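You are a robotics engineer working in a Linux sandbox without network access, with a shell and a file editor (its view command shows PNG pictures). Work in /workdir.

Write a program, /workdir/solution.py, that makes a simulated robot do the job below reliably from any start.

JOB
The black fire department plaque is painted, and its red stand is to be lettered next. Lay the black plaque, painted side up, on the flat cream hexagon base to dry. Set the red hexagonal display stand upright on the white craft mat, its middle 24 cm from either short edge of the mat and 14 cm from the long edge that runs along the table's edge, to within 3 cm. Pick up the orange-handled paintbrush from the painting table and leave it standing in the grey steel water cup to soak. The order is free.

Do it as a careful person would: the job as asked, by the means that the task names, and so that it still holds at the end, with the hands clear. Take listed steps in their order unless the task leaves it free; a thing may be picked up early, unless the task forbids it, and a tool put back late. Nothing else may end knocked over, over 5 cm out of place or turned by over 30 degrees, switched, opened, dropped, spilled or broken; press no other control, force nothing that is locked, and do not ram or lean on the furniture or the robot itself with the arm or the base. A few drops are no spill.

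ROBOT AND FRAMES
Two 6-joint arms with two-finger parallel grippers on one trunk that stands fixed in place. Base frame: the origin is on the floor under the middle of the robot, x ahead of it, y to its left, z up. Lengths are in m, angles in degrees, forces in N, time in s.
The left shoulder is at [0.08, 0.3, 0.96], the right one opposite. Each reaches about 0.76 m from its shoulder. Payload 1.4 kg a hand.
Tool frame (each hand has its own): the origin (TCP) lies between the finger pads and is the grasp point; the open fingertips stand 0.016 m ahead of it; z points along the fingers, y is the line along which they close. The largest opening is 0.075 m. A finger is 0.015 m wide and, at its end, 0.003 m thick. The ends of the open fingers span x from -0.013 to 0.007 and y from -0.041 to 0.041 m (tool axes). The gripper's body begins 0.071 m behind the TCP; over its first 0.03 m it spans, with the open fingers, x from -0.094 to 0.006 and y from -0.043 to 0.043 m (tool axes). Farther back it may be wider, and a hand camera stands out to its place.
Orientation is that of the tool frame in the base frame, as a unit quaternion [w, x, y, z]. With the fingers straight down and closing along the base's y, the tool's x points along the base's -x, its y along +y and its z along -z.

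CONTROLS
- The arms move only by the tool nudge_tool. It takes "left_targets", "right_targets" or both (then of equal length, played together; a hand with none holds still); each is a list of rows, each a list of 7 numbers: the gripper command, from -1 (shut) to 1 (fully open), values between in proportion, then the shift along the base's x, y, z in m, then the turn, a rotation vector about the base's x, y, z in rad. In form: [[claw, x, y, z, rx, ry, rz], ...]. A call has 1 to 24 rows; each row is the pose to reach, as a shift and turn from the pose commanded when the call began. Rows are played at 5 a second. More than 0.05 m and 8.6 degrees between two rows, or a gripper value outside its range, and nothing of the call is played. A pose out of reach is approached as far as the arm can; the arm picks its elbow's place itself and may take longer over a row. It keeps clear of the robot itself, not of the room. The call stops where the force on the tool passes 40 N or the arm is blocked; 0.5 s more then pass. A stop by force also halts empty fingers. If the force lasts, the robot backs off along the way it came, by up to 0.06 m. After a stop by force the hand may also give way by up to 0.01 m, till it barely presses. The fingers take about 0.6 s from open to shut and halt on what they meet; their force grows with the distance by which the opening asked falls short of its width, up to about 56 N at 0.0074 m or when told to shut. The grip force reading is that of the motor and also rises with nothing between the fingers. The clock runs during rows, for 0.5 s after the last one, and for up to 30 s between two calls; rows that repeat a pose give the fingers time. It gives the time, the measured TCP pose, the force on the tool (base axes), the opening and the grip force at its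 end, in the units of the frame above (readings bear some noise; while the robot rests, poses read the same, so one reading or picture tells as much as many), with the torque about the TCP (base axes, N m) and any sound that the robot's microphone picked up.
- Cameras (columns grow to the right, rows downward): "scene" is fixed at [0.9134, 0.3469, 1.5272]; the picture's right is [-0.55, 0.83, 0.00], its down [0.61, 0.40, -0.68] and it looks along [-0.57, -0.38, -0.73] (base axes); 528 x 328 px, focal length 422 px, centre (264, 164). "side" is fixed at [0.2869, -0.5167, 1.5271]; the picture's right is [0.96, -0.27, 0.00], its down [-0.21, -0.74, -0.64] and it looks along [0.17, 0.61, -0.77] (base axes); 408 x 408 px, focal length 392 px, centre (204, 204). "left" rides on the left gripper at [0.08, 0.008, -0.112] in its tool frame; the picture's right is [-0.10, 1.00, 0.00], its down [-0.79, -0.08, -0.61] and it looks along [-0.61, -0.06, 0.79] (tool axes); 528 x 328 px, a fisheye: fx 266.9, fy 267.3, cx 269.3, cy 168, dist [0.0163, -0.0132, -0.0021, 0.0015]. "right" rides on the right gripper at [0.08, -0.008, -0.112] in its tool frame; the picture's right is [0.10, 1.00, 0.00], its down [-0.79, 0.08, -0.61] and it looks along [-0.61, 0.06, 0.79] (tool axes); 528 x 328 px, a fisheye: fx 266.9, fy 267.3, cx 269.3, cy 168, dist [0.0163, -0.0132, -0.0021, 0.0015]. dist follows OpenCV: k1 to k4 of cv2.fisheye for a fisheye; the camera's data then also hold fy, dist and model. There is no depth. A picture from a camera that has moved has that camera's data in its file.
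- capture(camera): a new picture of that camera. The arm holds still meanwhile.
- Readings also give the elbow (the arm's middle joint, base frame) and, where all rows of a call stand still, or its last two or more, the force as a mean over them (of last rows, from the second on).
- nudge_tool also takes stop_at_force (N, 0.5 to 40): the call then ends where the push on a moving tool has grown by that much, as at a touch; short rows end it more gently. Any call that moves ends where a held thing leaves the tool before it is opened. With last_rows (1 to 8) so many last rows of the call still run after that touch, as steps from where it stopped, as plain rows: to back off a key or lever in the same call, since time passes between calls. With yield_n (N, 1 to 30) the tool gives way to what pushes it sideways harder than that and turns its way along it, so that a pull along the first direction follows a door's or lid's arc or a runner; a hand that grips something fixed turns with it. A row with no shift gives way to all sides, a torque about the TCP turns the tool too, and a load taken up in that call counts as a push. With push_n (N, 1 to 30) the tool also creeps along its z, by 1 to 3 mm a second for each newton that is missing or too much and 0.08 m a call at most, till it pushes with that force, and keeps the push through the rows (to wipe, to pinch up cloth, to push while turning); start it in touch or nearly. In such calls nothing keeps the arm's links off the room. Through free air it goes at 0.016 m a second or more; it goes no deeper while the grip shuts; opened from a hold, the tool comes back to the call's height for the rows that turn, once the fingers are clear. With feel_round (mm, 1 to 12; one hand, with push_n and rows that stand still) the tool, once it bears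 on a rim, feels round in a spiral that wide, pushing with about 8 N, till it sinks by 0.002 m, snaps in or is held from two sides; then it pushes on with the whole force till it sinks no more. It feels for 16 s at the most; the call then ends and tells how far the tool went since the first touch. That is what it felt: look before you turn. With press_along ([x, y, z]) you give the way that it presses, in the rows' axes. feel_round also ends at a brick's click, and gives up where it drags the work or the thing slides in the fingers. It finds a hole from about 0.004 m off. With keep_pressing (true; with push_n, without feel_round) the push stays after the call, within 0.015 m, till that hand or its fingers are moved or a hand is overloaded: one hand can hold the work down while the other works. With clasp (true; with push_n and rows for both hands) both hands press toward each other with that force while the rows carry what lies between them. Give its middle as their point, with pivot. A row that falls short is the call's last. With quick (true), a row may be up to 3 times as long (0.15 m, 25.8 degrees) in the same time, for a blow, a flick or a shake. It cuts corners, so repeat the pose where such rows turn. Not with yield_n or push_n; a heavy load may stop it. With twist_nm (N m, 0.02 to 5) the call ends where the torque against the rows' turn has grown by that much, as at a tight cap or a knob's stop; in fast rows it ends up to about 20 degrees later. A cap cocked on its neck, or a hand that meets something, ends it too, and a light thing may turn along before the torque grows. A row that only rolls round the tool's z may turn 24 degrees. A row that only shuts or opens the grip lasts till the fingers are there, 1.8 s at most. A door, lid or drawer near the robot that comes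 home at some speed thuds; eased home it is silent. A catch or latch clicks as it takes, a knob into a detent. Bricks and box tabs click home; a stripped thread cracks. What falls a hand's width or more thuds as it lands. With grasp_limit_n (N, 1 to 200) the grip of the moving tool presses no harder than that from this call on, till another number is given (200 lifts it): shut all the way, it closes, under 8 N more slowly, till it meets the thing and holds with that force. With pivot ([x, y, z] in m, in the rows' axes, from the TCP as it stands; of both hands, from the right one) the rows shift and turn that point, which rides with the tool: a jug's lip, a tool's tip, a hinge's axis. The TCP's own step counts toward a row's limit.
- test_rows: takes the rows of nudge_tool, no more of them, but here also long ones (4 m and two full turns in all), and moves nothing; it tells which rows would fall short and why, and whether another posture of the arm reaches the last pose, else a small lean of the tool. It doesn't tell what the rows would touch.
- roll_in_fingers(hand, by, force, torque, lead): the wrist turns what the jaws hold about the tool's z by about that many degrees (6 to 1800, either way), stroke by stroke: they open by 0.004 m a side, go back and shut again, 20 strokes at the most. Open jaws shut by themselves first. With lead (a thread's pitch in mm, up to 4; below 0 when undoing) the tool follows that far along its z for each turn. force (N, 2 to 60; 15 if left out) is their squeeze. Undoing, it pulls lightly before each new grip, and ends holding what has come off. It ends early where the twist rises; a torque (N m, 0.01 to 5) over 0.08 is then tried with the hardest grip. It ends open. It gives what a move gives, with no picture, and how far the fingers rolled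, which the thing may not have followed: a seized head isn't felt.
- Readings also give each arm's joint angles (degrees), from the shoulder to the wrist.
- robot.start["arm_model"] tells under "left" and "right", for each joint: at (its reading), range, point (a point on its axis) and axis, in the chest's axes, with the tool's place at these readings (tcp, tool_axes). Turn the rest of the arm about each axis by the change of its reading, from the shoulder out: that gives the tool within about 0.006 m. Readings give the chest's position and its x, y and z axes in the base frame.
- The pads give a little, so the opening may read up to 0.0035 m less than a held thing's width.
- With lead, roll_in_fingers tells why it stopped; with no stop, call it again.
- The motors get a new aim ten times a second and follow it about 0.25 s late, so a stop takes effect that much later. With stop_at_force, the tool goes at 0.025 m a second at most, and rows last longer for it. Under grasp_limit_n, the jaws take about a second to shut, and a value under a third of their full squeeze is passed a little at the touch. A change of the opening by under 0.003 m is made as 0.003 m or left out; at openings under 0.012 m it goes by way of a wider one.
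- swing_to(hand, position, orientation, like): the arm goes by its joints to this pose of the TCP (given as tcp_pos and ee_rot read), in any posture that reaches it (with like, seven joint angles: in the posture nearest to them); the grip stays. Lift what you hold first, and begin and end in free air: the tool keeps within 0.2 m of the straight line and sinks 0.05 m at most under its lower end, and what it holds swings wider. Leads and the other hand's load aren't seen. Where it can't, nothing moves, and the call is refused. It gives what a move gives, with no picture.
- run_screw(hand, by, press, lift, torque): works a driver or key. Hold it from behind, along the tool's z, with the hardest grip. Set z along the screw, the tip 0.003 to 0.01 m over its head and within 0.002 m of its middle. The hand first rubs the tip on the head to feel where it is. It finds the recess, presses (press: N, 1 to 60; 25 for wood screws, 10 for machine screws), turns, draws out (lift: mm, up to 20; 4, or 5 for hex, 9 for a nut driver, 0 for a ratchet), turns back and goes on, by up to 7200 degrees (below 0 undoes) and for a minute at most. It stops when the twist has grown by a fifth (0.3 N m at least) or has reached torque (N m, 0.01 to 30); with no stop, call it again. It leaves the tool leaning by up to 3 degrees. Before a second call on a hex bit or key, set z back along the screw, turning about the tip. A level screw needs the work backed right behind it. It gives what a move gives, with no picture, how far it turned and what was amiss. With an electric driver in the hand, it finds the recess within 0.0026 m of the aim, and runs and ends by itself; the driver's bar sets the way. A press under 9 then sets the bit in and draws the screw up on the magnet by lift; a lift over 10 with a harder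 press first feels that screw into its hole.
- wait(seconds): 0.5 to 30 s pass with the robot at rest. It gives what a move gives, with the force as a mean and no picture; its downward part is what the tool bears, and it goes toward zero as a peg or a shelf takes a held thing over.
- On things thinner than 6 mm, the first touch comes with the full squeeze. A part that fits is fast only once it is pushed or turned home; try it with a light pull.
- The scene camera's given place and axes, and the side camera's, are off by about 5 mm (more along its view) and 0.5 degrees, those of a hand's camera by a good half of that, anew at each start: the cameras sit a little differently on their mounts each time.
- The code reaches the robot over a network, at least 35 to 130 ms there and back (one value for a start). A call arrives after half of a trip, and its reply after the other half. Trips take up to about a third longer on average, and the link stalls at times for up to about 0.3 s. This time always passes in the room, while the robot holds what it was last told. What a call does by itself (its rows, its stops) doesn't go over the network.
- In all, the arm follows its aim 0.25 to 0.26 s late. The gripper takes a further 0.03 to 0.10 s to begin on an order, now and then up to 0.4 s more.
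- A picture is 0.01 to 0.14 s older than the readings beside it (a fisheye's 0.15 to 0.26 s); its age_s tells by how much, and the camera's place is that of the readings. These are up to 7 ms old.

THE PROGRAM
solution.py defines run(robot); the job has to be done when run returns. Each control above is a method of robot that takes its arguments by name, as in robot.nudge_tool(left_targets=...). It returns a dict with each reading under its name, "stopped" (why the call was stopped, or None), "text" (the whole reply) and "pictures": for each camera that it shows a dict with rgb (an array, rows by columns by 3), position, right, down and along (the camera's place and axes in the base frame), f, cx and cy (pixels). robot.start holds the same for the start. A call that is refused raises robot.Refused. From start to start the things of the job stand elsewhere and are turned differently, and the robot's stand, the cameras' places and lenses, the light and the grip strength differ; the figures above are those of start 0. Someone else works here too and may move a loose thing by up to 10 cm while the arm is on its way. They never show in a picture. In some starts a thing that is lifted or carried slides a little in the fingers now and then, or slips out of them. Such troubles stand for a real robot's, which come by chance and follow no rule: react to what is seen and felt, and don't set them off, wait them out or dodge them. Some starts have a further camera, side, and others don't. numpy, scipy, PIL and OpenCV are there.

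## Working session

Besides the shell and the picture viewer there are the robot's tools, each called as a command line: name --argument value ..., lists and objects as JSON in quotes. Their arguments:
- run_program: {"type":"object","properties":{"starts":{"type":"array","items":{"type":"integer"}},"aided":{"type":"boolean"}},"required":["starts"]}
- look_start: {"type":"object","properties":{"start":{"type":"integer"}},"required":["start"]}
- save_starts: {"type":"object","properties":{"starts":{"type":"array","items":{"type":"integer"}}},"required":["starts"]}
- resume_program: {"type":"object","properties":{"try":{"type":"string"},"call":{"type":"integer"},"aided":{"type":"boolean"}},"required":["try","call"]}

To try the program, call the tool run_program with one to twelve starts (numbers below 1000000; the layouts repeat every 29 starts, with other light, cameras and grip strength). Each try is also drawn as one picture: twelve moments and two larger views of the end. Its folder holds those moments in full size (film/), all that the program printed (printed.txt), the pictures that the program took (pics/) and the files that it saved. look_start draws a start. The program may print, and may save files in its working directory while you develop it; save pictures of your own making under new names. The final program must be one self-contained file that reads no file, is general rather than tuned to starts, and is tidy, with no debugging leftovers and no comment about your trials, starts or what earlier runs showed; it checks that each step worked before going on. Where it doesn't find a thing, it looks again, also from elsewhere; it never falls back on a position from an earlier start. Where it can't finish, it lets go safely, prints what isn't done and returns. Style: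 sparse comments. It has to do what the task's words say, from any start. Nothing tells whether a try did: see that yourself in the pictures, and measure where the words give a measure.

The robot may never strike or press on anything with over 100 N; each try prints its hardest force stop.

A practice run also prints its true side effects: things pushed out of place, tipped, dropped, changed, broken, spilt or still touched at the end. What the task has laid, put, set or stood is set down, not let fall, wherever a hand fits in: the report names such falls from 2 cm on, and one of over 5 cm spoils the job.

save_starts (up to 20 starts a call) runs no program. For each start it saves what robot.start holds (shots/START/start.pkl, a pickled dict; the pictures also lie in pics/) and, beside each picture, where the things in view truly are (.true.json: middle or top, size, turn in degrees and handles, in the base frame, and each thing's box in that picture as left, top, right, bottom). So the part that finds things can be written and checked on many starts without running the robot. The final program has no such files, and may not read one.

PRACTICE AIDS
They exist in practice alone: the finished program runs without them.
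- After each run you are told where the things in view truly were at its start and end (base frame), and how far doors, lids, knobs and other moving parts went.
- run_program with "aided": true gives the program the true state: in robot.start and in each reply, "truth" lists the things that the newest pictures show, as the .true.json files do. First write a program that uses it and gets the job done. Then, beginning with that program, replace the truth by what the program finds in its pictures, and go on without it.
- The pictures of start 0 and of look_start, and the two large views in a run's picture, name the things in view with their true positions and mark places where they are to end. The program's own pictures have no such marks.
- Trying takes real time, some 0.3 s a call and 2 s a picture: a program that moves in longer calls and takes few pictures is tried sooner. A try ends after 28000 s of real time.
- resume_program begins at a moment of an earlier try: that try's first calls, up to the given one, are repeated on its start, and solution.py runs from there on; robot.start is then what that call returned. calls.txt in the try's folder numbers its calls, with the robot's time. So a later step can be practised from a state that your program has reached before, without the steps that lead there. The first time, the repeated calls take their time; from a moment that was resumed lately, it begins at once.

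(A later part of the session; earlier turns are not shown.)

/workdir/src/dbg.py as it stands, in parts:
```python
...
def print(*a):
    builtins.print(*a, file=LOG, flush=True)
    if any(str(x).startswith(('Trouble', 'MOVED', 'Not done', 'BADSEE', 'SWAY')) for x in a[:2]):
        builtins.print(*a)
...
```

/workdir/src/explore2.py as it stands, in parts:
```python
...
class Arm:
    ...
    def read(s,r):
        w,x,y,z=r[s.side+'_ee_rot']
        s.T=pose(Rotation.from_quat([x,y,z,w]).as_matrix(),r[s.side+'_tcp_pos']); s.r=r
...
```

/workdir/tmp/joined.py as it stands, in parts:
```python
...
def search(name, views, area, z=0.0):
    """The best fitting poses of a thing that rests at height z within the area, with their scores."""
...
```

run_program --starts '[0,1,2,3,4,5]' --aided true

```text
start 0: the program ran to its end; ended at 385 s after 333 calls; force stops 0; side effects: none; picture: runs/016_start0/film.png
truly, at the start (base frame, m): black plaque middle [0.379, 0.163, 0.764], turned -155.0 degrees; bare hexagon base middle [0.523, 0.198, 0.769], turned -45.0 degrees; red display stand middle [0.43, 0.329, 0.799], turned -36.0 degrees; craft mat top [0.375, 0.163, 0.762], turned -45.0 degrees; round brush middle [0.502, 0.072, 0.766], turned 51.0 degrees; steel water cup middle [0.657, -0.101, 0.805], turned -142.0 degrees; crumpled paper towel middle [0.318, 0.397, 0.772], its own corners [[0.335, 0.375, 0.77], [0.342, 0.408, 0.769], [0.3, 0.417, 0.764], [0.295, 0.387, 0.769]], 57% lying open; paint palette middle [0.28, 0.28, 0.767], turned -24.0 degrees; nozzle cap middle [0.58, 0.309, 0.891], turned -100.0 degrees; bottle cap middle [0.551, 0.387, 0.831], turned -129.0 degrees; monkey bust middle [0.462, 0.45, 0.806], turned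 -45.0 degrees; bottle cap middle [0.576, 0.268, 0.824], turned -133.0 degrees; used paper towel middle [0.364, 0.461, 0.772], its own corners [[0.397, 0.453, 0.767], [0.369, 0.492, 0.773], [0.339, 0.479, 0.763], [0.353, 0.433, 0.766]], 71% lying open; water squeeze bottle middle [0.58, 0.309, 0.819], turned -100.0 degrees; thinner bottle middle [0.551, 0.387, 0.794], turned -129.0 degrees; black bottle cap middle [0.427, 0.466, 0.766], turned -45.0 degrees
truly, at the end (base frame, m): black plaque middle [0.517, 0.198, 0.778], turned 173.0 degrees; bare hexagon base middle [0.523, 0.198, 0.769], turned -45.0 degrees; red display stand middle [0.372, 0.161, 0.799], turned -76.0 degrees; craft mat top [0.375, 0.163, 0.762], turned -45.0 degrees; round brush middle [0.542, 0.008, 0.766], turned 73.0 degrees; steel water cup middle [0.657, -0.101, 0.805], turned -142.0 degrees; paint palette middle [0.264, 0.274, 0.767], turned -24.0 degrees; crumpled paper towel middle [0.318, 0.397, 0.772], its own corners [[0.335, 0.375, 0.77], [0.342, 0.408, 0.769], [0.3, 0.417, 0.764], [0.295, 0.387, 0.769]], 57% lying open; used paper towel middle [0.364, 0.461, 0.772], its own corners [[0.397, 0.453, 0.767], [0.369, 0.492, 0.773], [0.339, 0.479, 0.763], [0.353, 0.433, 0.766]], 71% lying open; monkey bust middle [0.462, 0.45, 0.806], turned -45.0 degrees; black bottle cap middle [0.427, 0.466, 0.766], turned -45.0 degrees; nozzle cap middle [0.58, 0.309, 0.891], turned -100.0 degrees; bottle cap middle [0.551, 0.387, 0.831], turned -129.0 degrees; rescue worker figure middle [0.431, 0.525, 0.792], turned -45.0 degrees; tape scrap middle [0.495, -0.131, 0.762], its own corners [[0.483, -0.149, 0.76], [0.516, -0.126, 0.762], [0.507, -0.113, 0.762], [0.474, -0.136, 0.76]], 100% lying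 open; bottle cap middle [0.576, 0.268, 0.824], turned -133.0 degrees
MOVED plaque during plaque 34 [-36.8 -82.    0.    0.    0. ]
Trouble: the plaque is not where it was
Trouble: the left arm was stopped: stopped in row 11 (left hand): the held thing left the tool; the commanded pose is now the measured one
MOVED plaque during plaque 66 [ 79.2 140.   -7.    0.    0. ]
Trouble: injected drop of the plaque at 15/41 61 mm left, tool [50.6 54.  63.3]
Trouble: injected drop of the brush at 18/41 106 mm left, tool [236.6 -48.7 182.5]
MOVED brush during brush 168 [ 73.5 -17.   22.    0.    0. ]
Trouble: the brush is out of reach
Trouble: the brush is out of reach
Trouble: the brush is out of reach
Trouble: the brush is out of reach
Trouble: injected drop of the stand at 29/41 49 mm left, tool [-26.1  19.8  77.4]
Trouble: the left arm was stopped: it fell short
Trouble: the left arm was stopped: it fell short
Trouble: the left arm was stopped: it fell short
MOVED stand during stand 246 [-33.9 -24.   -7.    0.    0. ]
Trouble: the brush is out of reach
Trouble: the brush is out of reach
Trouble: the brush is out of reach
Trouble: the brush is out of reach
Trouble: the brush is out of reach
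Not done: standing the brush in the cup

start 1: the program ran to its end; ended at 487 s after 404 calls; force stops 1, the hardest at 106 N; side effects: none; picture: runs/016_start1/film.png
truly, at the start (base frame, m): black plaque middle [0.392, 0.151, 0.764], turned 119.0 degrees; bare hexagon base middle [0.61, 0.07, 0.769], turned -90.0 degrees; red display stand middle [0.634, 0.252, 0.799], turned -98.0 degrees; craft mat top [0.48, 0.15, 0.762], turned -90.0 degrees; round brush middle [0.51, -0.011, 0.766], turned 14.0 degrees; steel water cup middle [0.45, -0.256, 0.805], turned 36.0 degrees; paint palette middle [0.496, 0.3, 0.767], turned -69.0 degrees; tape scrap middle [0.357, -0.143, 0.762], its own corners [[0.336, -0.146, 0.76], [0.376, -0.154, 0.762], [0.379, -0.139, 0.762], [0.339, -0.132, 0.76]], 100% lying open; pot lid middle [0.517, -0.145, 0.82], turned 180.0 degrees; gesso pot middle [0.517, -0.145, 0.791], turned 180.0 degrees; crumpled paper towel middle [0.605, 0.355, 0.772], its own corners [[0.602, 0.328, 0.77], [0.63, 0.347, 0.769], [0.607, 0.383, 0.764], [0.582, 0.365, 0.769]], 57% lying open; rinse cup middle [0.54, -0.09, 0.786], turned 60.0 degrees; used paper towel middle [0.683, 0.369, 0.772], its own corners [[0.701, 0.339, 0.767], [0.708, 0.387, 0.773], [0.678, 0.399, 0.763], [0.656, 0.356, 0.766]], 71% lying open; bottle cap middle [0.686, -0.132, 0.868], turned 180.0 degrees; brush cleaner bottle middle [0.686, -0.132, 0.816], turned 180.0 degrees; black bottle cap middle [0.731, 0.328, 0.766], turned -90.0 degrees
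truly, at the end (base frame, m): black plaque middle [0.613, 0.071, 0.778], turned 59.0 degrees; bare hexagon base middle [0.612, 0.07, 0.769], turned -89.0 degrees; red display stand middle [0.486, 0.148, 0.799], turned -132.0 degrees; craft mat top [0.48, 0.15, 0.762], turned -90.0 degrees; round brush middle [0.489, -0.046, 0.765], turned -9.0 degrees; steel water cup middle [0.45, -0.256, 0.805], turned 36.0 degrees; tape scrap middle [0.357, -0.143, 0.762], its own corners [[0.336, -0.146, 0.76], [0.376, -0.154, 0.762], [0.379, -0.139, 0.762], [0.339, -0.132, 0.76]], 100% lying open; paint palette middle [0.495, 0.302, 0.767], turned -68.0 degrees; pot lid middle [0.517, -0.145, 0.82], turned 180.0 degrees; gesso pot middle [0.517, -0.145, 0.791], turned 180.0 degrees; rinse cup middle [0.54, -0.09, 0.786], turned 60.0 degrees; crumpled paper towel middle [0.605, 0.355, 0.772], its own corners [[0.602, 0.328, 0.77], [0.63, 0.347, 0.769], [0.607, 0.383, 0.764], [0.582, 0.365, 0.769]], 57% lying open
Trouble: injected drop of the plaque at 28/41 41 mm left, tool [66.7 65.8 73.9]
Trouble: injected drop of the plaque at 15/41 42 mm left, tool [60.2 45.8 69.5]
Trouble: the brush is not where it was
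Trouble: the brush is not where it was
Trouble: the brush is not where it was
Trouble: the brush is not where it was
Trouble: the brush is not where it was
Trouble: injected drop of the stand at 13/41 126 mm left, tool [-72.9  76.1  85.2]
Trouble: the left arm was stopped: it fell short
Trouble: the left arm was stopped: it fell short
Trouble: the left arm was stopped: it fell short
Trouble: the left arm was stopped: stopped in row 1 (left hand): the force on the tool passed its limit at 106 N (the readings are from after the stop); the commanded pose is now the measured one
MOVED stand during stand 263 [ 0. 16. -1.  0.  0.]
Trouble: the brush is not where it was
Trouble: the brush is not where it was
Trouble: the brush is not where it was
Trouble: the brush is not where it was
Trouble: injected drop of the brush at 19/41 25 mm left, tool [151.6  -5.8  67.1]
Not done: standing the brush in the cup

start 2: the program ran to its end; ended at 554 s after 451 calls; force stops 1, the hardest at 40 N; side effects: none; picture: runs/016_start2/film.png
truly, at the start (base frame, m): black plaque middle [0.428, 0.039, 0.764], turned 108.0 degrees; bare hexagon base middle [0.533, 0.102, 0.769], turned -136.0 degrees; red display stand middle [0.447, 0.242, 0.799], turned -43.0 degrees; craft mat top [0.41, 0.057, 0.762], turned -45.0 degrees; round brush middle [0.478, -0.061, 0.766], turned 29.0 degrees; steel water cup middle [0.648, -0.275, 0.805], turned -71.0 degrees; crumpled paper towel middle [0.354, 0.291, 0.772], its own corners [[0.37, 0.269, 0.77], [0.377, 0.302, 0.769], [0.335, 0.311, 0.764], [0.33, 0.281, 0.769]], 57% lying open; used paper towel middle [0.399, 0.355, 0.772], its own corners [[0.432, 0.347, 0.767], [0.404, 0.386, 0.773], [0.374, 0.373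, 0.763], [0.389, 0.327, 0.766]], 71% lying open; monkey bust middle [0.498, 0.343, 0.806], turned -45.0 degrees; black bottle cap middle [0.462, 0.36, 0.766], turned -45.0 degrees; rescue worker figure middle [0.467, 0.419, 0.792], turned -45.0 degrees; tape scrap middle [0.53, -0.237, 0.762], its own corners [[0.518, -0.255, 0.76], [0.551, -0.232, 0.762], [0.543, -0.22, 0.762], [0.51, -0.242, 0.76]], 100% lying open; paint palette middle [0.315, 0.174, 0.767], turned -24.0 degrees; explorer figure middle [0.555, 0.326, 0.791], turned -45.0 degrees; bottle cap middle [0.587, 0.281, 0.831], turned -129.0 degrees; thinner bottle middle [0.587, 0.281, 0.794], turned -129.0 degrees
truly, at the end (base frame, m): black plaque middle [0.537, 0.108, 0.778], turned -109.0 degrees; bare hexagon base middle [0.541, 0.108, 0.769], turned -137.0 degrees; red display stand middle [0.412, 0.054, 0.799], turned -64.0 degrees; craft mat top [0.41, 0.057, 0.762], turned -45.0 degrees; round brush middle [0.636, -0.259, 0.836], turned -47.0 degrees; steel water cup middle [0.648, -0.275, 0.805], turned -71.0 degrees; crumpled paper towel middle [0.354, 0.291, 0.772], its own corners [[0.37, 0.269, 0.77], [0.377, 0.302, 0.769], [0.335, 0.311, 0.764], [0.33, 0.281, 0.769]], 57% lying open; used paper towel middle [0.399, 0.355, 0.772], its own corners [[0.432, 0.347, 0.767], [0.404, 0.386, 0.773], [0.374, 0.373, 0.763], [0.389, 0.327, 0.766]], 71% lying open; paint palette middle [0.315, 0.174, 0.767], turned -24.0 degrees; monkey bust middle [0.498, 0.343, 0.806], turned -45.0 degrees; black bottle cap middle [0.462, 0.36, 0.766], turned -45.0 degrees; rescue worker figure middle [0.467, 0.419, 0.792], turned -45.0 degrees; tape scrap middle [0.53, -0.237, 0.762], its own corners [[0.518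, -0.255, 0.76], [0.551, -0.232, 0.762], [0.543, -0.22, 0.762], [0.51, -0.242, 0.76]], 100% lying open; bottle cap middle [0.587, 0.281, 0.831], turned -129.0 degrees; explorer figure middle [0.555, 0.326, 0.791], turned -45.0 degrees; bottle cap middle [0.579, 0.398, 0.827], turned -75.0 degrees
Trouble: injected drop of the plaque at 23/41 46 mm left, tool [42.5 49.6 71.1]
Trouble: injected drop of the plaque at 17/41 34 mm left, tool [42.2 62.1 52.7]
BADSEE [88 114s] spot base v39/3 0.20 (true 0.00 other 0.20) err [ 104.3 -176.6   -0.   -25.3]  
BADSEE [97 126s] spot base v45/3 0.11 (true 0.00 other 0.12) err [ 103.8 -178.6   -0.   -23. ]  
BADSEE [105 134s] spot base v51/3 0.11 (true 0.00 other 0.11) err [ 103.5 -179.7   -0.   -21.3]  
BADSEE [117 146s] spot base v60/3 0.21 (true 0.00 other 0.21) err [ 105.6 -177.3   -0.   -18. ]  
Trouble: the base is not to be seen, or not the right way up
BADSEE [133 160s] spot base v72/3 0.17 (true 0.00 other 0.17) err [ 105.2 -177.6   -0.   -20.5]  
BADSEE [145 173s] spot base v81/3 0.10 (true 0.04 other 0.11) err [ 106.3 -177.8   -0.   -18.8]  
BADSEE [153 181s] spot base v87/3 0.12 (true 0.00 other 0.12) err [ 106.7 -177.7   -0.   -18.8]  
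BADSEE [157 186s] spot base v90/3 0.11 (true 0.00 other 0.11) err [ 105.  -178.4   -0.   -24.2]  
BADSEE [176 211s] spot base v97/3 0.23 (true 0.00 other 0.23) err [ 104.6 -178.5   -0.   -24.8]  
Trouble: injected drop of the brush at 6/41 249 mm left, tool [128.  -34.6 132.3]
MOVED brush during brush 263 [-16.3  78.5 -16.    0.    0. ]
Trouble: the left arm was stopped: stopped in row 5 (left hand): the held thing left the tool; the commanded pose is now the measured one
Trouble: the left arm was stopped: it fell short
Trouble: the left arm was stopped: it fell short
Trouble: the left arm was stopped: stopped in row 1 (left hand): the force on the tool passed its limit at 40 N (the readings are from after the stop); the commanded pose is now the measured one
MOVED stand during stand 356 [26.2 31.8  2.   0.   2. ]
Trouble: injected drop of the stand at 31/41 46 mm left, tool [-25.2  13.8  76.1]
Trouble: the left arm was stopped: it fell short
Trouble: the left arm was stopped: it fell short
Trouble: the left arm was stopped: it fell short
Trouble: the left arm was stopped: it fell short
MOVED stand during stand 405 [-21.9 -20.5  -1.    0.   -2. ]

start 3: the program ran to its end; ended at 518 s after 455 calls; force stops 0; side effects: none; picture: runs/016_start3/film.png
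truly, at the start (base frame, m): black plaque middle [0.343, 0.078, 0.764], turned -116.0 degrees; bare hexagon base middle [0.494, 0.22, 0.769], turned -101.0 degrees; red display stand middle [0.407, 0.346, 0.799], turned -36.0 degrees; craft mat top [0.375, 0.163, 0.762], turned -45.0 degrees; round brush middle [0.526, 0.064, 0.766], turned -142.0 degrees; steel water cup middle [0.619, -0.228, 0.805], turned 140.0 degrees; crumpled paper towel middle [0.318, 0.397, 0.772], its own corners [[0.335, 0.375, 0.77], [0.342, 0.408, 0.769], [0.3, 0.417, 0.764], [0.295, 0.387, 0.769]], 57% lying open; paint palette middle [0.28, 0.28, 0.767], turned -24.0 degrees; nozzle cap middle [0.58, 0.309, 0.891], turned -100.0 degrees; bottle cap middle [0.551, 0.387, 0.831], turned -129.0 degrees; monkey bust middle [0.462, 0.45, 0.806], turned -45.0 degrees; bottle cap middle [0.576, 0.268, 0.824], turned -133.0 degrees; used paper towel middle [0.364, 0.461, 0.772], its own corners [[0.397, 0.453, 0.767], [0.369, 0.492, 0.773], [0.339, 0.479, 0.763], [0.353, 0.433, 0.766]], 71% lying open; water squeeze bottle middle [0.58, 0.309, 0.819], turned -100.0 degrees; thinner bottle middle [0.551, 0.387, 0.794], turned -129.0 degrees; black bottle cap middle [0.427, 0.466, 0.766], turned -45.0 degrees
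truly, at the end (base frame, m): black plaque middle [0.521, 0.229, 0.778], turned -175.0 degrees; bare hexagon base middle [0.525, 0.227, 0.769], turned -97.0 degrees; red display stand middle [0.382, 0.16, 0.799], turned -65.0 degrees; craft mat top [0.375, 0.163, 0.762], turned -45.0 degrees; round brush middle [0.636, -0.216, 0.837], turned -145.0 degrees; steel water cup middle [0.619, -0.228, 0.805], turned 140.0 degrees; paint palette middle [0.277, 0.28, 0.767], turned -24.0 degrees; crumpled paper towel middle [0.318, 0.397, 0.772], its own corners [[0.335, 0.375, 0.77], [0.342, 0.408, 0.769], [0.3, 0.417, 0.764], [0.295, 0.387, 0.769]], 57% lying open; used paper towel middle [0.364, 0.461, 0.772], its own corners [[0.397, 0.453, 0.767], [0.369, 0.492, 0.773], [0.339, 0.479, 0.763], [0.353, 0.433, 0.766]], 71% lying open; monkey bust middle [0.462, 0.45, 0.806], turned -45.0 degrees; nozzle cap middle [0.58, 0.309, 0.891], turned -100.0 degrees; black bottle cap middle [0.427, 0.466, 0.766], turned -45.0 degrees; bottle cap middle [0.551, 0.387, 0.831], turned -129.0 degrees; bottle cap middle [0.576, 0.268, 0.824], turned -133.0 degrees; rescue worker figure middle [0.431, 0.525, 0.792], turned -45.0 degrees; thinner bottle middle [0.551, 0.387, 0.794], turned -129.0 degrees
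Trouble: injected drop of the plaque at 32/41 41 mm left, tool [42.5 57.5 56.5]
BADSEE [63 84s] spot plaque v28/1 0.44 (true 0.00 other 0.44) err [14.7 24.  -0.   0.3]  
Trouble: the plaque is not where it was
Trouble: injected drop of the plaque at 20/41 67 mm left, tool [25.9 38.8 65. ]
MOVED plaque during plaque 92 [ 13.4  57.3 -21.    0.    0. ]
Trouble: something is in the way beside the plaque
Trouble: something is in the way beside the plaque
Trouble: injected drop of the brush at 20/41 27 mm left, tool [155.2 -33.2  64.4]
MOVED brush during brush 165 [-24.7 -21.9   8.    0.    0. ]
Trouble: the stand's place is not free
Trouble: the stand's place is not free
Trouble: the stand's place is not free
Trouble: the stand's place is not free
Trouble: the stand's place is not free
Trouble: something is in the way beside the plaque
Trouble: the plaque is not right in the fingers
MOVED plaque during plaque 283 [  3.5  26.2 -12.    0.    0. ]
MOVED base during plaque 283 [11.3 22.6  2.   0.   0. ]
Trouble: the base is not to be seen, or not the right way up
Trouble: injected drop of the stand at 10/41 140 mm left, tool [-85.6  89.1  76. ]

start 4: the program ran to its end; ended at 355 s after 300 calls; force stops 0; side effects: round brush was dropped, not set down; picture: runs/016_start4/film.png
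truly, at the start (base frame, m): black plaque middle [0.419, 0.102, 0.764], turned 140.0 degrees; bare hexagon base middle [0.523, 0.127, 0.769], turned -45.0 degrees; red display stand middle [0.43, 0.258, 0.799], turned -36.0 degrees; craft mat top [0.375, 0.092, 0.762], turned -45.0 degrees; round brush middle [0.433, -0.069, 0.766], turned -146.0 degrees; steel water cup middle [0.674, -0.194, 0.805], turned -63.0 degrees; monkey bust middle [0.462, 0.379, 0.806], turned -45.0 degrees; crumpled paper towel middle [0.318, 0.326, 0.772], its own corners [[0.335, 0.304, 0.77], [0.342, 0.338, 0.769], [0.3, 0.346, 0.764], [0.295, 0.316, 0.769]], 57% lying open; used paper towel middle [0.364, 0.39, 0.772], its own corners [[0.397, 0.382, 0.767], [0.369, 0.421, 0.773], [0.339, 0.408, 0.763], [0.353, 0.362, 0.766]], 71% lying open; black bottle cap middle [0.427, 0.395, 0.766], turned -45.0 degrees; bottle cap middle [0.551, 0.316, 0.831], turned -129.0 degrees; explorer figure middle [0.519, 0.361, 0.791], turned -45.0 degrees; thinner bottle middle [0.551, 0.316, 0.794], turned -129.0 degrees; tape scrap middle [0.495, -0.202, 0.762], its own corners [[0.483, -0.219, 0.76], [0.516, -0.196, 0.762], [0.507, -0.184, 0.762], [0.474, -0.207, 0.76]], 100% lying open; paint palette middle [0.28, 0.209, 0.767], turned -24.0 degrees; rescue worker figure middle [0.431, 0.454, 0.792], turned -45.0 degrees
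truly, at the end (base frame, m): black plaque middle [0.522, 0.129, 0.778], turned 135.0 degrees; bare hexagon base middle [0.524, 0.127, 0.769], turned -45.0 degrees; red display stand middle [0.375, 0.089, 0.799], turned -67.0 degrees; craft mat top [0.375, 0.092, 0.762], turned -45.0 degrees; round brush middle [0.665, -0.104, 0.764], turned -138.0 degrees; steel water cup middle [0.674, -0.194, 0.805], turned -63.0 degrees; crumpled paper towel middle [0.318, 0.326, 0.772], its own corners [[0.335, 0.304, 0.77], [0.342, 0.338, 0.769], [0.3, 0.346, 0.764], [0.295, 0.316, 0.769]], 57% lying open; paint palette middle [0.28, 0.209, 0.767], turned -24.0 degrees; used paper towel middle [0.364, 0.39, 0.772], its own corners [[0.397, 0.382, 0.767], [0.369, 0.421, 0.773], [0.339, 0.408, 0.763], [0.353, 0.362, 0.766]], 71% lying open; monkey bust middle [0.462, 0.379, 0.806], turned -45.0 degrees; black bottle cap middle [0.427, 0.395, 0.766], turned -45.0 degrees; rescue worker figure middle [0.431, 0.454, 0.792], turned -45.0 degrees; bottle cap middle [0.551, 0.316, 0.831], turned -129.0 degrees; nozzle cap middle [0.58, 0.238, 0.891], turned -100.0 degrees; tape scrap middle [0.495, -0.202, 0.762], its own corners [[0.483, -0.219, 0.76], [0.516, -0.196, 0.762], [0.507, -0.184, 0.762], [0.474, -0.207, 0.76]], 100% lying open; explorer figure middle [0.519, 0.361, 0.791], turned -45.0 degrees
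Trouble: injected drop of the plaque at 17/41 69 mm left, tool [43.9 47.7 64. ]
Trouble: injected drop of the plaque at 2/41 74 mm left, tool [38.5 40.5 46.6]
Trouble: injected drop of the brush at 26/41 64 mm left, tool [345.5  -7.7 259.6]
Trouble: the brush is out of reach
Trouble: the brush is out of reach
Trouble: the brush is out of reach
Trouble: the brush is out of reach
Trouble: injected drop of the stand at 4/41 160 mm left, tool [-76.2 119.6  75. ]
Trouble: the left arm was stopped: it fell short
Trouble: the left arm was stopped: it fell short
MOVED stand during stand 218 [-17.   -9.9   1.    0.    0. ]
Trouble: the brush is out of reach
Trouble: the brush is out of reach
Trouble: the brush is out of reach
Trouble: the brush is out of reach
Trouble: the brush is out of reach
Not done: standing the brush in the cup

start 5: the program ran to its end; ended at 342 s after 265 calls; force stops 0; side effects: none; picture: runs/016_start5/film.png
truly, at the start (base frame, m): black plaque middle [0.431, 0.036, 0.764], turned 121.0 degrees; bare hexagon base middle [0.559, 0.092, 0.769], turned -45.0 degrees; red display stand middle [0.465, 0.213, 0.799], turned 136.0 degrees; craft mat top [0.41, 0.057, 0.762], turned -45.0 degrees; round brush middle [0.492, -0.099, 0.766], turned 40.0 degrees; steel water cup middle [0.653, -0.281, 0.805], turned 87.0 degrees; crumpled paper towel middle [0.354, 0.291, 0.772], its own corners [[0.37, 0.269, 0.77], [0.377, 0.302, 0.769], [0.335, 0.311, 0.764], [0.33, 0.281, 0.769]], 57% lying open; used paper towel middle [0.399, 0.355, 0.772], its own corners [[0.432, 0.347, 0.767], [0.404, 0.386, 0.773], [0.374, 0.373, 0.763], [0.389, 0.327, 0.766]], 71% lying open; monkey bust middle [0.498, 0.343, 0.806], turned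 -45.0 degrees; black bottle cap middle [0.462, 0.36, 0.766], turned -45.0 degrees; rescue worker figure middle [0.467, 0.419, 0.792], turned -45.0 degrees; paint palette middle [0.315, 0.174, 0.767], turned -24.0 degrees; tape scrap middle [0.53, -0.237, 0.762], its own corners [[0.518, -0.255, 0.76], [0.551, -0.232, 0.762], [0.543, -0.22, 0.762], [0.51, -0.242, 0.76]], 100% lying open; explorer figure middle [0.555, 0.326, 0.791], turned -45.0 degrees; bottle cap middle [0.587, 0.281, 0.831], turned -129.0 degrees; thinner bottle middle [0.587, 0.281, 0.794], turned -129.0 degrees
truly, at the end (base frame, m): black plaque middle [0.558, 0.09, 0.778], turned 126.0 degrees; bare hexagon base middle [0.565, 0.085, 0.769], turned -44.0 degrees; red display stand middle [0.411, 0.054, 0.799], turned 114.0 degrees; craft mat top [0.41, 0.057, 0.762], turned -45.0 degrees; round brush middle [0.633, -0.293, 0.836], turned 13.0 degrees; steel water cup middle [0.653, -0.281, 0.805], turned 87.0 degrees; crumpled paper towel middle [0.354, 0.291, 0.772], its own corners [[0.37, 0.269, 0.77], [0.377, 0.302, 0.769], [0.335, 0.311, 0.764], [0.33, 0.281, 0.769]], 57% lying open; used paper towel middle [0.399, 0.355, 0.772], its own corners [[0.432, 0.347, 0.767], [0.404, 0.386, 0.773], [0.374, 0.373, 0.763], [0.389, 0.327, 0.766]], 71% lying open; paint palette middle [0.315, 0.174, 0.767], turned -24.0 degrees; monkey bust middle [0.498, 0.343, 0.806], turned -45.0 degrees; black bottle cap middle [0.462, 0.36, 0.766], turned -45.0 degrees; rescue worker figure middle [0.467, 0.419, 0.792], turned -45.0 degrees; tape scrap middle [0.53, -0.237, 0.762], its own corners [[0.518, -0.255, 0.76], [0.551, -0.232, 0.762], [0.543, -0.22, 0.762], [0.51, -0.242, 0.76]], 100% lying open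; bottle cap middle [0.587, 0.281, 0.831], turned -129.0 degrees; explorer figure middle [0.555, 0.326, 0.791], turned -45.0 degrees; bottle cap middle [0.579, 0.398, 0.827], turned -75.0 degrees
Trouble: injected drop of the plaque at 24/41 46 mm left, tool [63.3 62.2 71.2]
Trouble: injected drop of the plaque at 2/41 57 mm left, tool [56.7 50.6 51.6]
Trouble: injected drop of the brush at 4/41 230 mm left, tool [ 161.8 -123.    59.4]
Trouble: injected drop of the stand at 14/41 109 mm left, tool [-49.5  73.4  76.8]
```

```bash
cd /workdir && grep -n 'brush\|marks' runs/016_start1/log.txt | cut -c1-170 | head -60
```

```text
12:        marks [18.3  9.9 12.9 15.1 15.  12.1]
14:[24 34s] spot brush v9/10 0.40 (true 0.40 other 0.26) err [-0.6  0.3  0.5  0.8]  
15:        marks [ 34.  -33.3]
107:[125 163s] spot brush v52/3 0.39 (true 0.39 other 0.25) err [0.1 0.9 0.5 0.2]  
108:        marks [ 69.4 -69. ]
109:[125 163s] way up brush None
113:[130 169s] PLAN brush 0.93 right lean 20 A to [ 70. -60.   0.]
115:[132 174s] spot brush v56/1 0.43 (true 0.43 other 0.33) err [-1.7  1.5  0.5  0.3]  
116:        marks [ 19.9 -19.9]
118:[134 176s] spot brush v57/1 0.43 (true 0.43 other 0.37) err [-1.6  1.9  0.5  0.2]  
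119:        marks [ 1.9 -1.9]
128:[141 183s] spot brush v58/1 0.45 (true 0.45 other 0.38) err [-0.5  2.1  0.5  0.3]  
129:        marks [-7.1  7.1]
130:Trouble: the brush is not where it was
132:[146 187s] spot brush v61/3 0.43 (true 0.43 other 0.29) err [-0.8  0.4  0.5  0.6]  
133:        marks [ 62.7 -62.3]
134:[146 187s] way up brush None
138:[150 191s] PLAN brush 0.84 right lean 20 A to [ 70. -60.   0.]
140:[152 195s] spot brush v65/1 0.42 (true 0.42 other 0.33) err [-1.3  0.7  0.5  0.1]  
141:        marks [ 16.2 -16.2]
143:[154 197s] spot brush v66/1 0.43 (true 0.43 other 0.37) err [-1.5  1.   0.5  0.3]  
144:        marks [ 3.6 -3.6]
153:[161 204s] spot brush v67/1 0.44 (true 0.44 other 0.40) err [-0.5  1.3  0.5  0.3]  
154:        marks [-11.6  11.6]
155:Trouble: the brush is not where it was
157:[166 209s] spot brush v70/3 0.43 (true 0.43 other 0.29) err [-0.8  0.2  0.5  0.3]  
158:        marks [ 62.5 -61.9]
159:[166 209s] way up brush None
163:[170 212s] PLAN brush 0.83 right lean 20 A to [ 70. -60.   0.]
165:[172 217s] spot brush v74/1 0.41 (true 0.41 other 0.35) err [-1.8  2.4  0.5  0.3]  
166:        marks [ 8.1 -8.1]
168:[174 219s] spot brush v75/1 0.43 (true 0.43 other 0.35) err [-0.2  2.1  0.5  0.6]  
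169:        marks [ 18.3 -18.3]
176:[180 225s] spot brush v76/1 0.43 (true 0.43 other 0.40) err [-0.8  0.9  0.5 -0. ]  
177:        marks [-16.2  16.2]
178:Trouble: the brush is not where it was
180:[185 230s] spot brush v79/3 0.42 (true 0.42 other 0.29) err [-1.3  0.4  0.5  0.3]  
181:        marks [ 63.7 -63.2]
182:[185 230s] way up brush None
186:[189 233s] PLAN brush 0.79 right lean 20 A to [ 70. -60.   0.]
188:[191 238s] spot brush v83/1 0.41 (true 0.41 other 0.31) err [-1.4  1.9  0.5 -0. ]  
189:        marks [ 13.1 -13.1]
191:[193 240s] spot brush v84/1 0.44 (true 0.44 other 0.36) err [-0.5  2.7  0.5  0.2]  
192:        marks [ 8.7 -8.7]
199:[199 246s] spot brush v85/1 0.44 (true 0.44 other 0.40) err [-0.6  2.   0.5  0.4]  
200:        marks [-14.6  14.6]
201:Trouble: the brush is not where it was
203:[204 250s] spot brush v88/3 0.43 (true 0.43 other 0.30) err [-1.2  0.4  0.5  0.4]  
204:        marks [ 63.1 -62.7]
205:[204 250s] way up brush None
209:[208 254s] PLAN brush 0.8 right lean 20 A to [ 70. -60.   0.]
211:[210 259s] spot brush v92/1 0.41 (true 0.41 other 0.34) err [-1.7  2.3  0.5  0.2]  
212:        marks [ 4.5 -4.5]
214:[212 261s] spot brush v93/1 0.43 (true 0.43 other 0.35) err [-0.3  3.   0.5  0.1]  
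215:        marks [ 16.9 -16.9]
222:[218 267s] spot brush v94/1 0.43 (true 0.43 other 0.38) err [-0.5  1.3  0.5  0.2]  
223:        marks [-15.3  15.3]
224:Trouble: the brush is not where it was
226:[223 271s] spot brush v97/3 0.43 (true 0.43 other 0.29) err [-1.2  0.1  0.5  0.2]  
227:        marks [ 63.1 -62.5]
```

```bash
cd /workdir && python - <<'E'
import glob,re
for d in sorted(glob.glob('runs/01[0236]_*')):
    L=open(d+'/log.txt').read().split('\n'); out=[]; st=[]
    for a,b in zip(L,L[1:]):
        m=re.search(r'spot (\w+) v\d+/(\d+)',a); k=re.search(r'marks \[(.*)\]',b)
        if 'truth: brush now' in a: out.append('|')
        if m and k:
            v=[float(x) for x in k[1].split()]
            if m[1]=='brush': out.append(f'{v[0]:.0f}'+('*' if int(m[2])>1 else ''))
            else: st.append(f'{max(v[0],v[3])-max(v[1],v[2],v[4],v[5]):.0f}'+('*' if int(m[2])>1 else ''))
    print(d[5:],' '.join(out[:18]),'  ST',' '.join(st[:14]))
E
```

```text
010_start10 46* 65* 60 58 49 | | |   ST 15* 12* 18 16 9 11* 13*
010_start11 66* 62* 29 55 55 | 37 48 50 | | |   ST 8* 19* 22 20 17 16* 19*
010_start12 22* 32* 44 52 43 | 44 48 53 | | |   ST 12* 5* 21 16 13 13* 11*
010_start13 42* 26* 45 47 54 | | |   ST 11* 11* 20 15 13 5* 2*
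010_start7 43* 60* 55 54 68 | | |   ST 14* 10* 18 16 7 14* 4*
010_start9 39* 26* 42 46 47 | | |   ST 13* 7* 18 18 13 14* 5*
012_start14 30* 51* 46 55 63 | 52 55 74 | | |   ST 13* 13* 24 17 16 16* 10*
012_start15 19* 40* 13 16 6 | | |   ST 13* 9* 19 16 11 11* 9*
012_start16 18* 43* 48 58 60 | 51 50 54 | | |   ST 14* 8* 16 18 12 16* 9*
012_start17 48* 74* 41 36 38 | | |   ST 12* 7* 20 19 13 11* 3*
012_start18 40* 19* 30 37 45 | | |   ST 11* 8* 16 16 8 8* 6*
012_start19 42* 49* 44 56 68 | | |   ST 8* 16* 24 20 19 17* 17*
013_start20 33* 47* 20 6 -7 38* 16 1 2 | 45 36 72 | | |   ST 10* 4* 16 21 10 12* 12*
013_start21 -10* 24* 15* 17 38 42 | | |   ST 13* 15* 19 11 11 16* 6*
013_start22 11* -17* 20 28* 40 43 55 | 42 45 54 | | |   ST 16* 12* 16 15 13 15* 17*
013_start23 27* 45* 54 48 63 | 50 49 74 | | |   ST 14* 14* 16 11 7 8* 16* 18 18 15 18* 10*
013_start24 33* 37* 56 58 59 | | |   ST 13* 13* 16 13 11 16* 2*
013_start25 62* 61* 48 30 18 | 37 51 57 | | |   ST 11* 4* -1 4* 17 19 17 5* 13*
013_start26 -9* 10* 28* 35 45 27 | 48 56 68 | | |   ST 14* 7* 19 16 9 12* 9*
013_start27 8* 29* 49 54 60 | | |   ST 15* 14* 18 16 10 17* 16*
013_start28 47* 34* 50 53 68 | 52* 22 54 68 | | |   ST 8* 3* 20 11 10 7* 10*
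016_start0 32* 70* 61 54 58 | 6* 24* 16* 16* 14* 12* 24* 13* 9* 8* 12* 7*   ST 13* 8* 17 15 12 14* 10* 18 18 16 18* -3*
016_start1 34* 69* 20 2 -7 63* 16 4 -12 62* 8 18 -16 64* 13 9 -15 63*   ST 3* 18* 19 16 18 18* 19 16 11 8* 7*
016_start2 55* 59* 30 21 26 | 42* 24* 26 30 23 | | |   ST 10* 7* 14 17 13 6* 9* 20 17 12 14* 12* 18 14
016_start3 35* 38* 68 61 61 | 34* 23 31 13 | | |   ST 11* 11* 11* 12* 12* 12* 13* 12* 19 19 12 14* 17 15
016_start4 6* 14* 35 58 64 | 35* 41* 42* 45* 44* 47* 44* 47* 44* 44* 46* 49*   ST 12* 11* 18 17 12 10* 19 18 18 11* 6*
016_start5 58* 43* 39 27 21 | 50* 36 28 21 | | |   ST 11* 9* 19 17 14 6* 18 13 16 12* 7*
```

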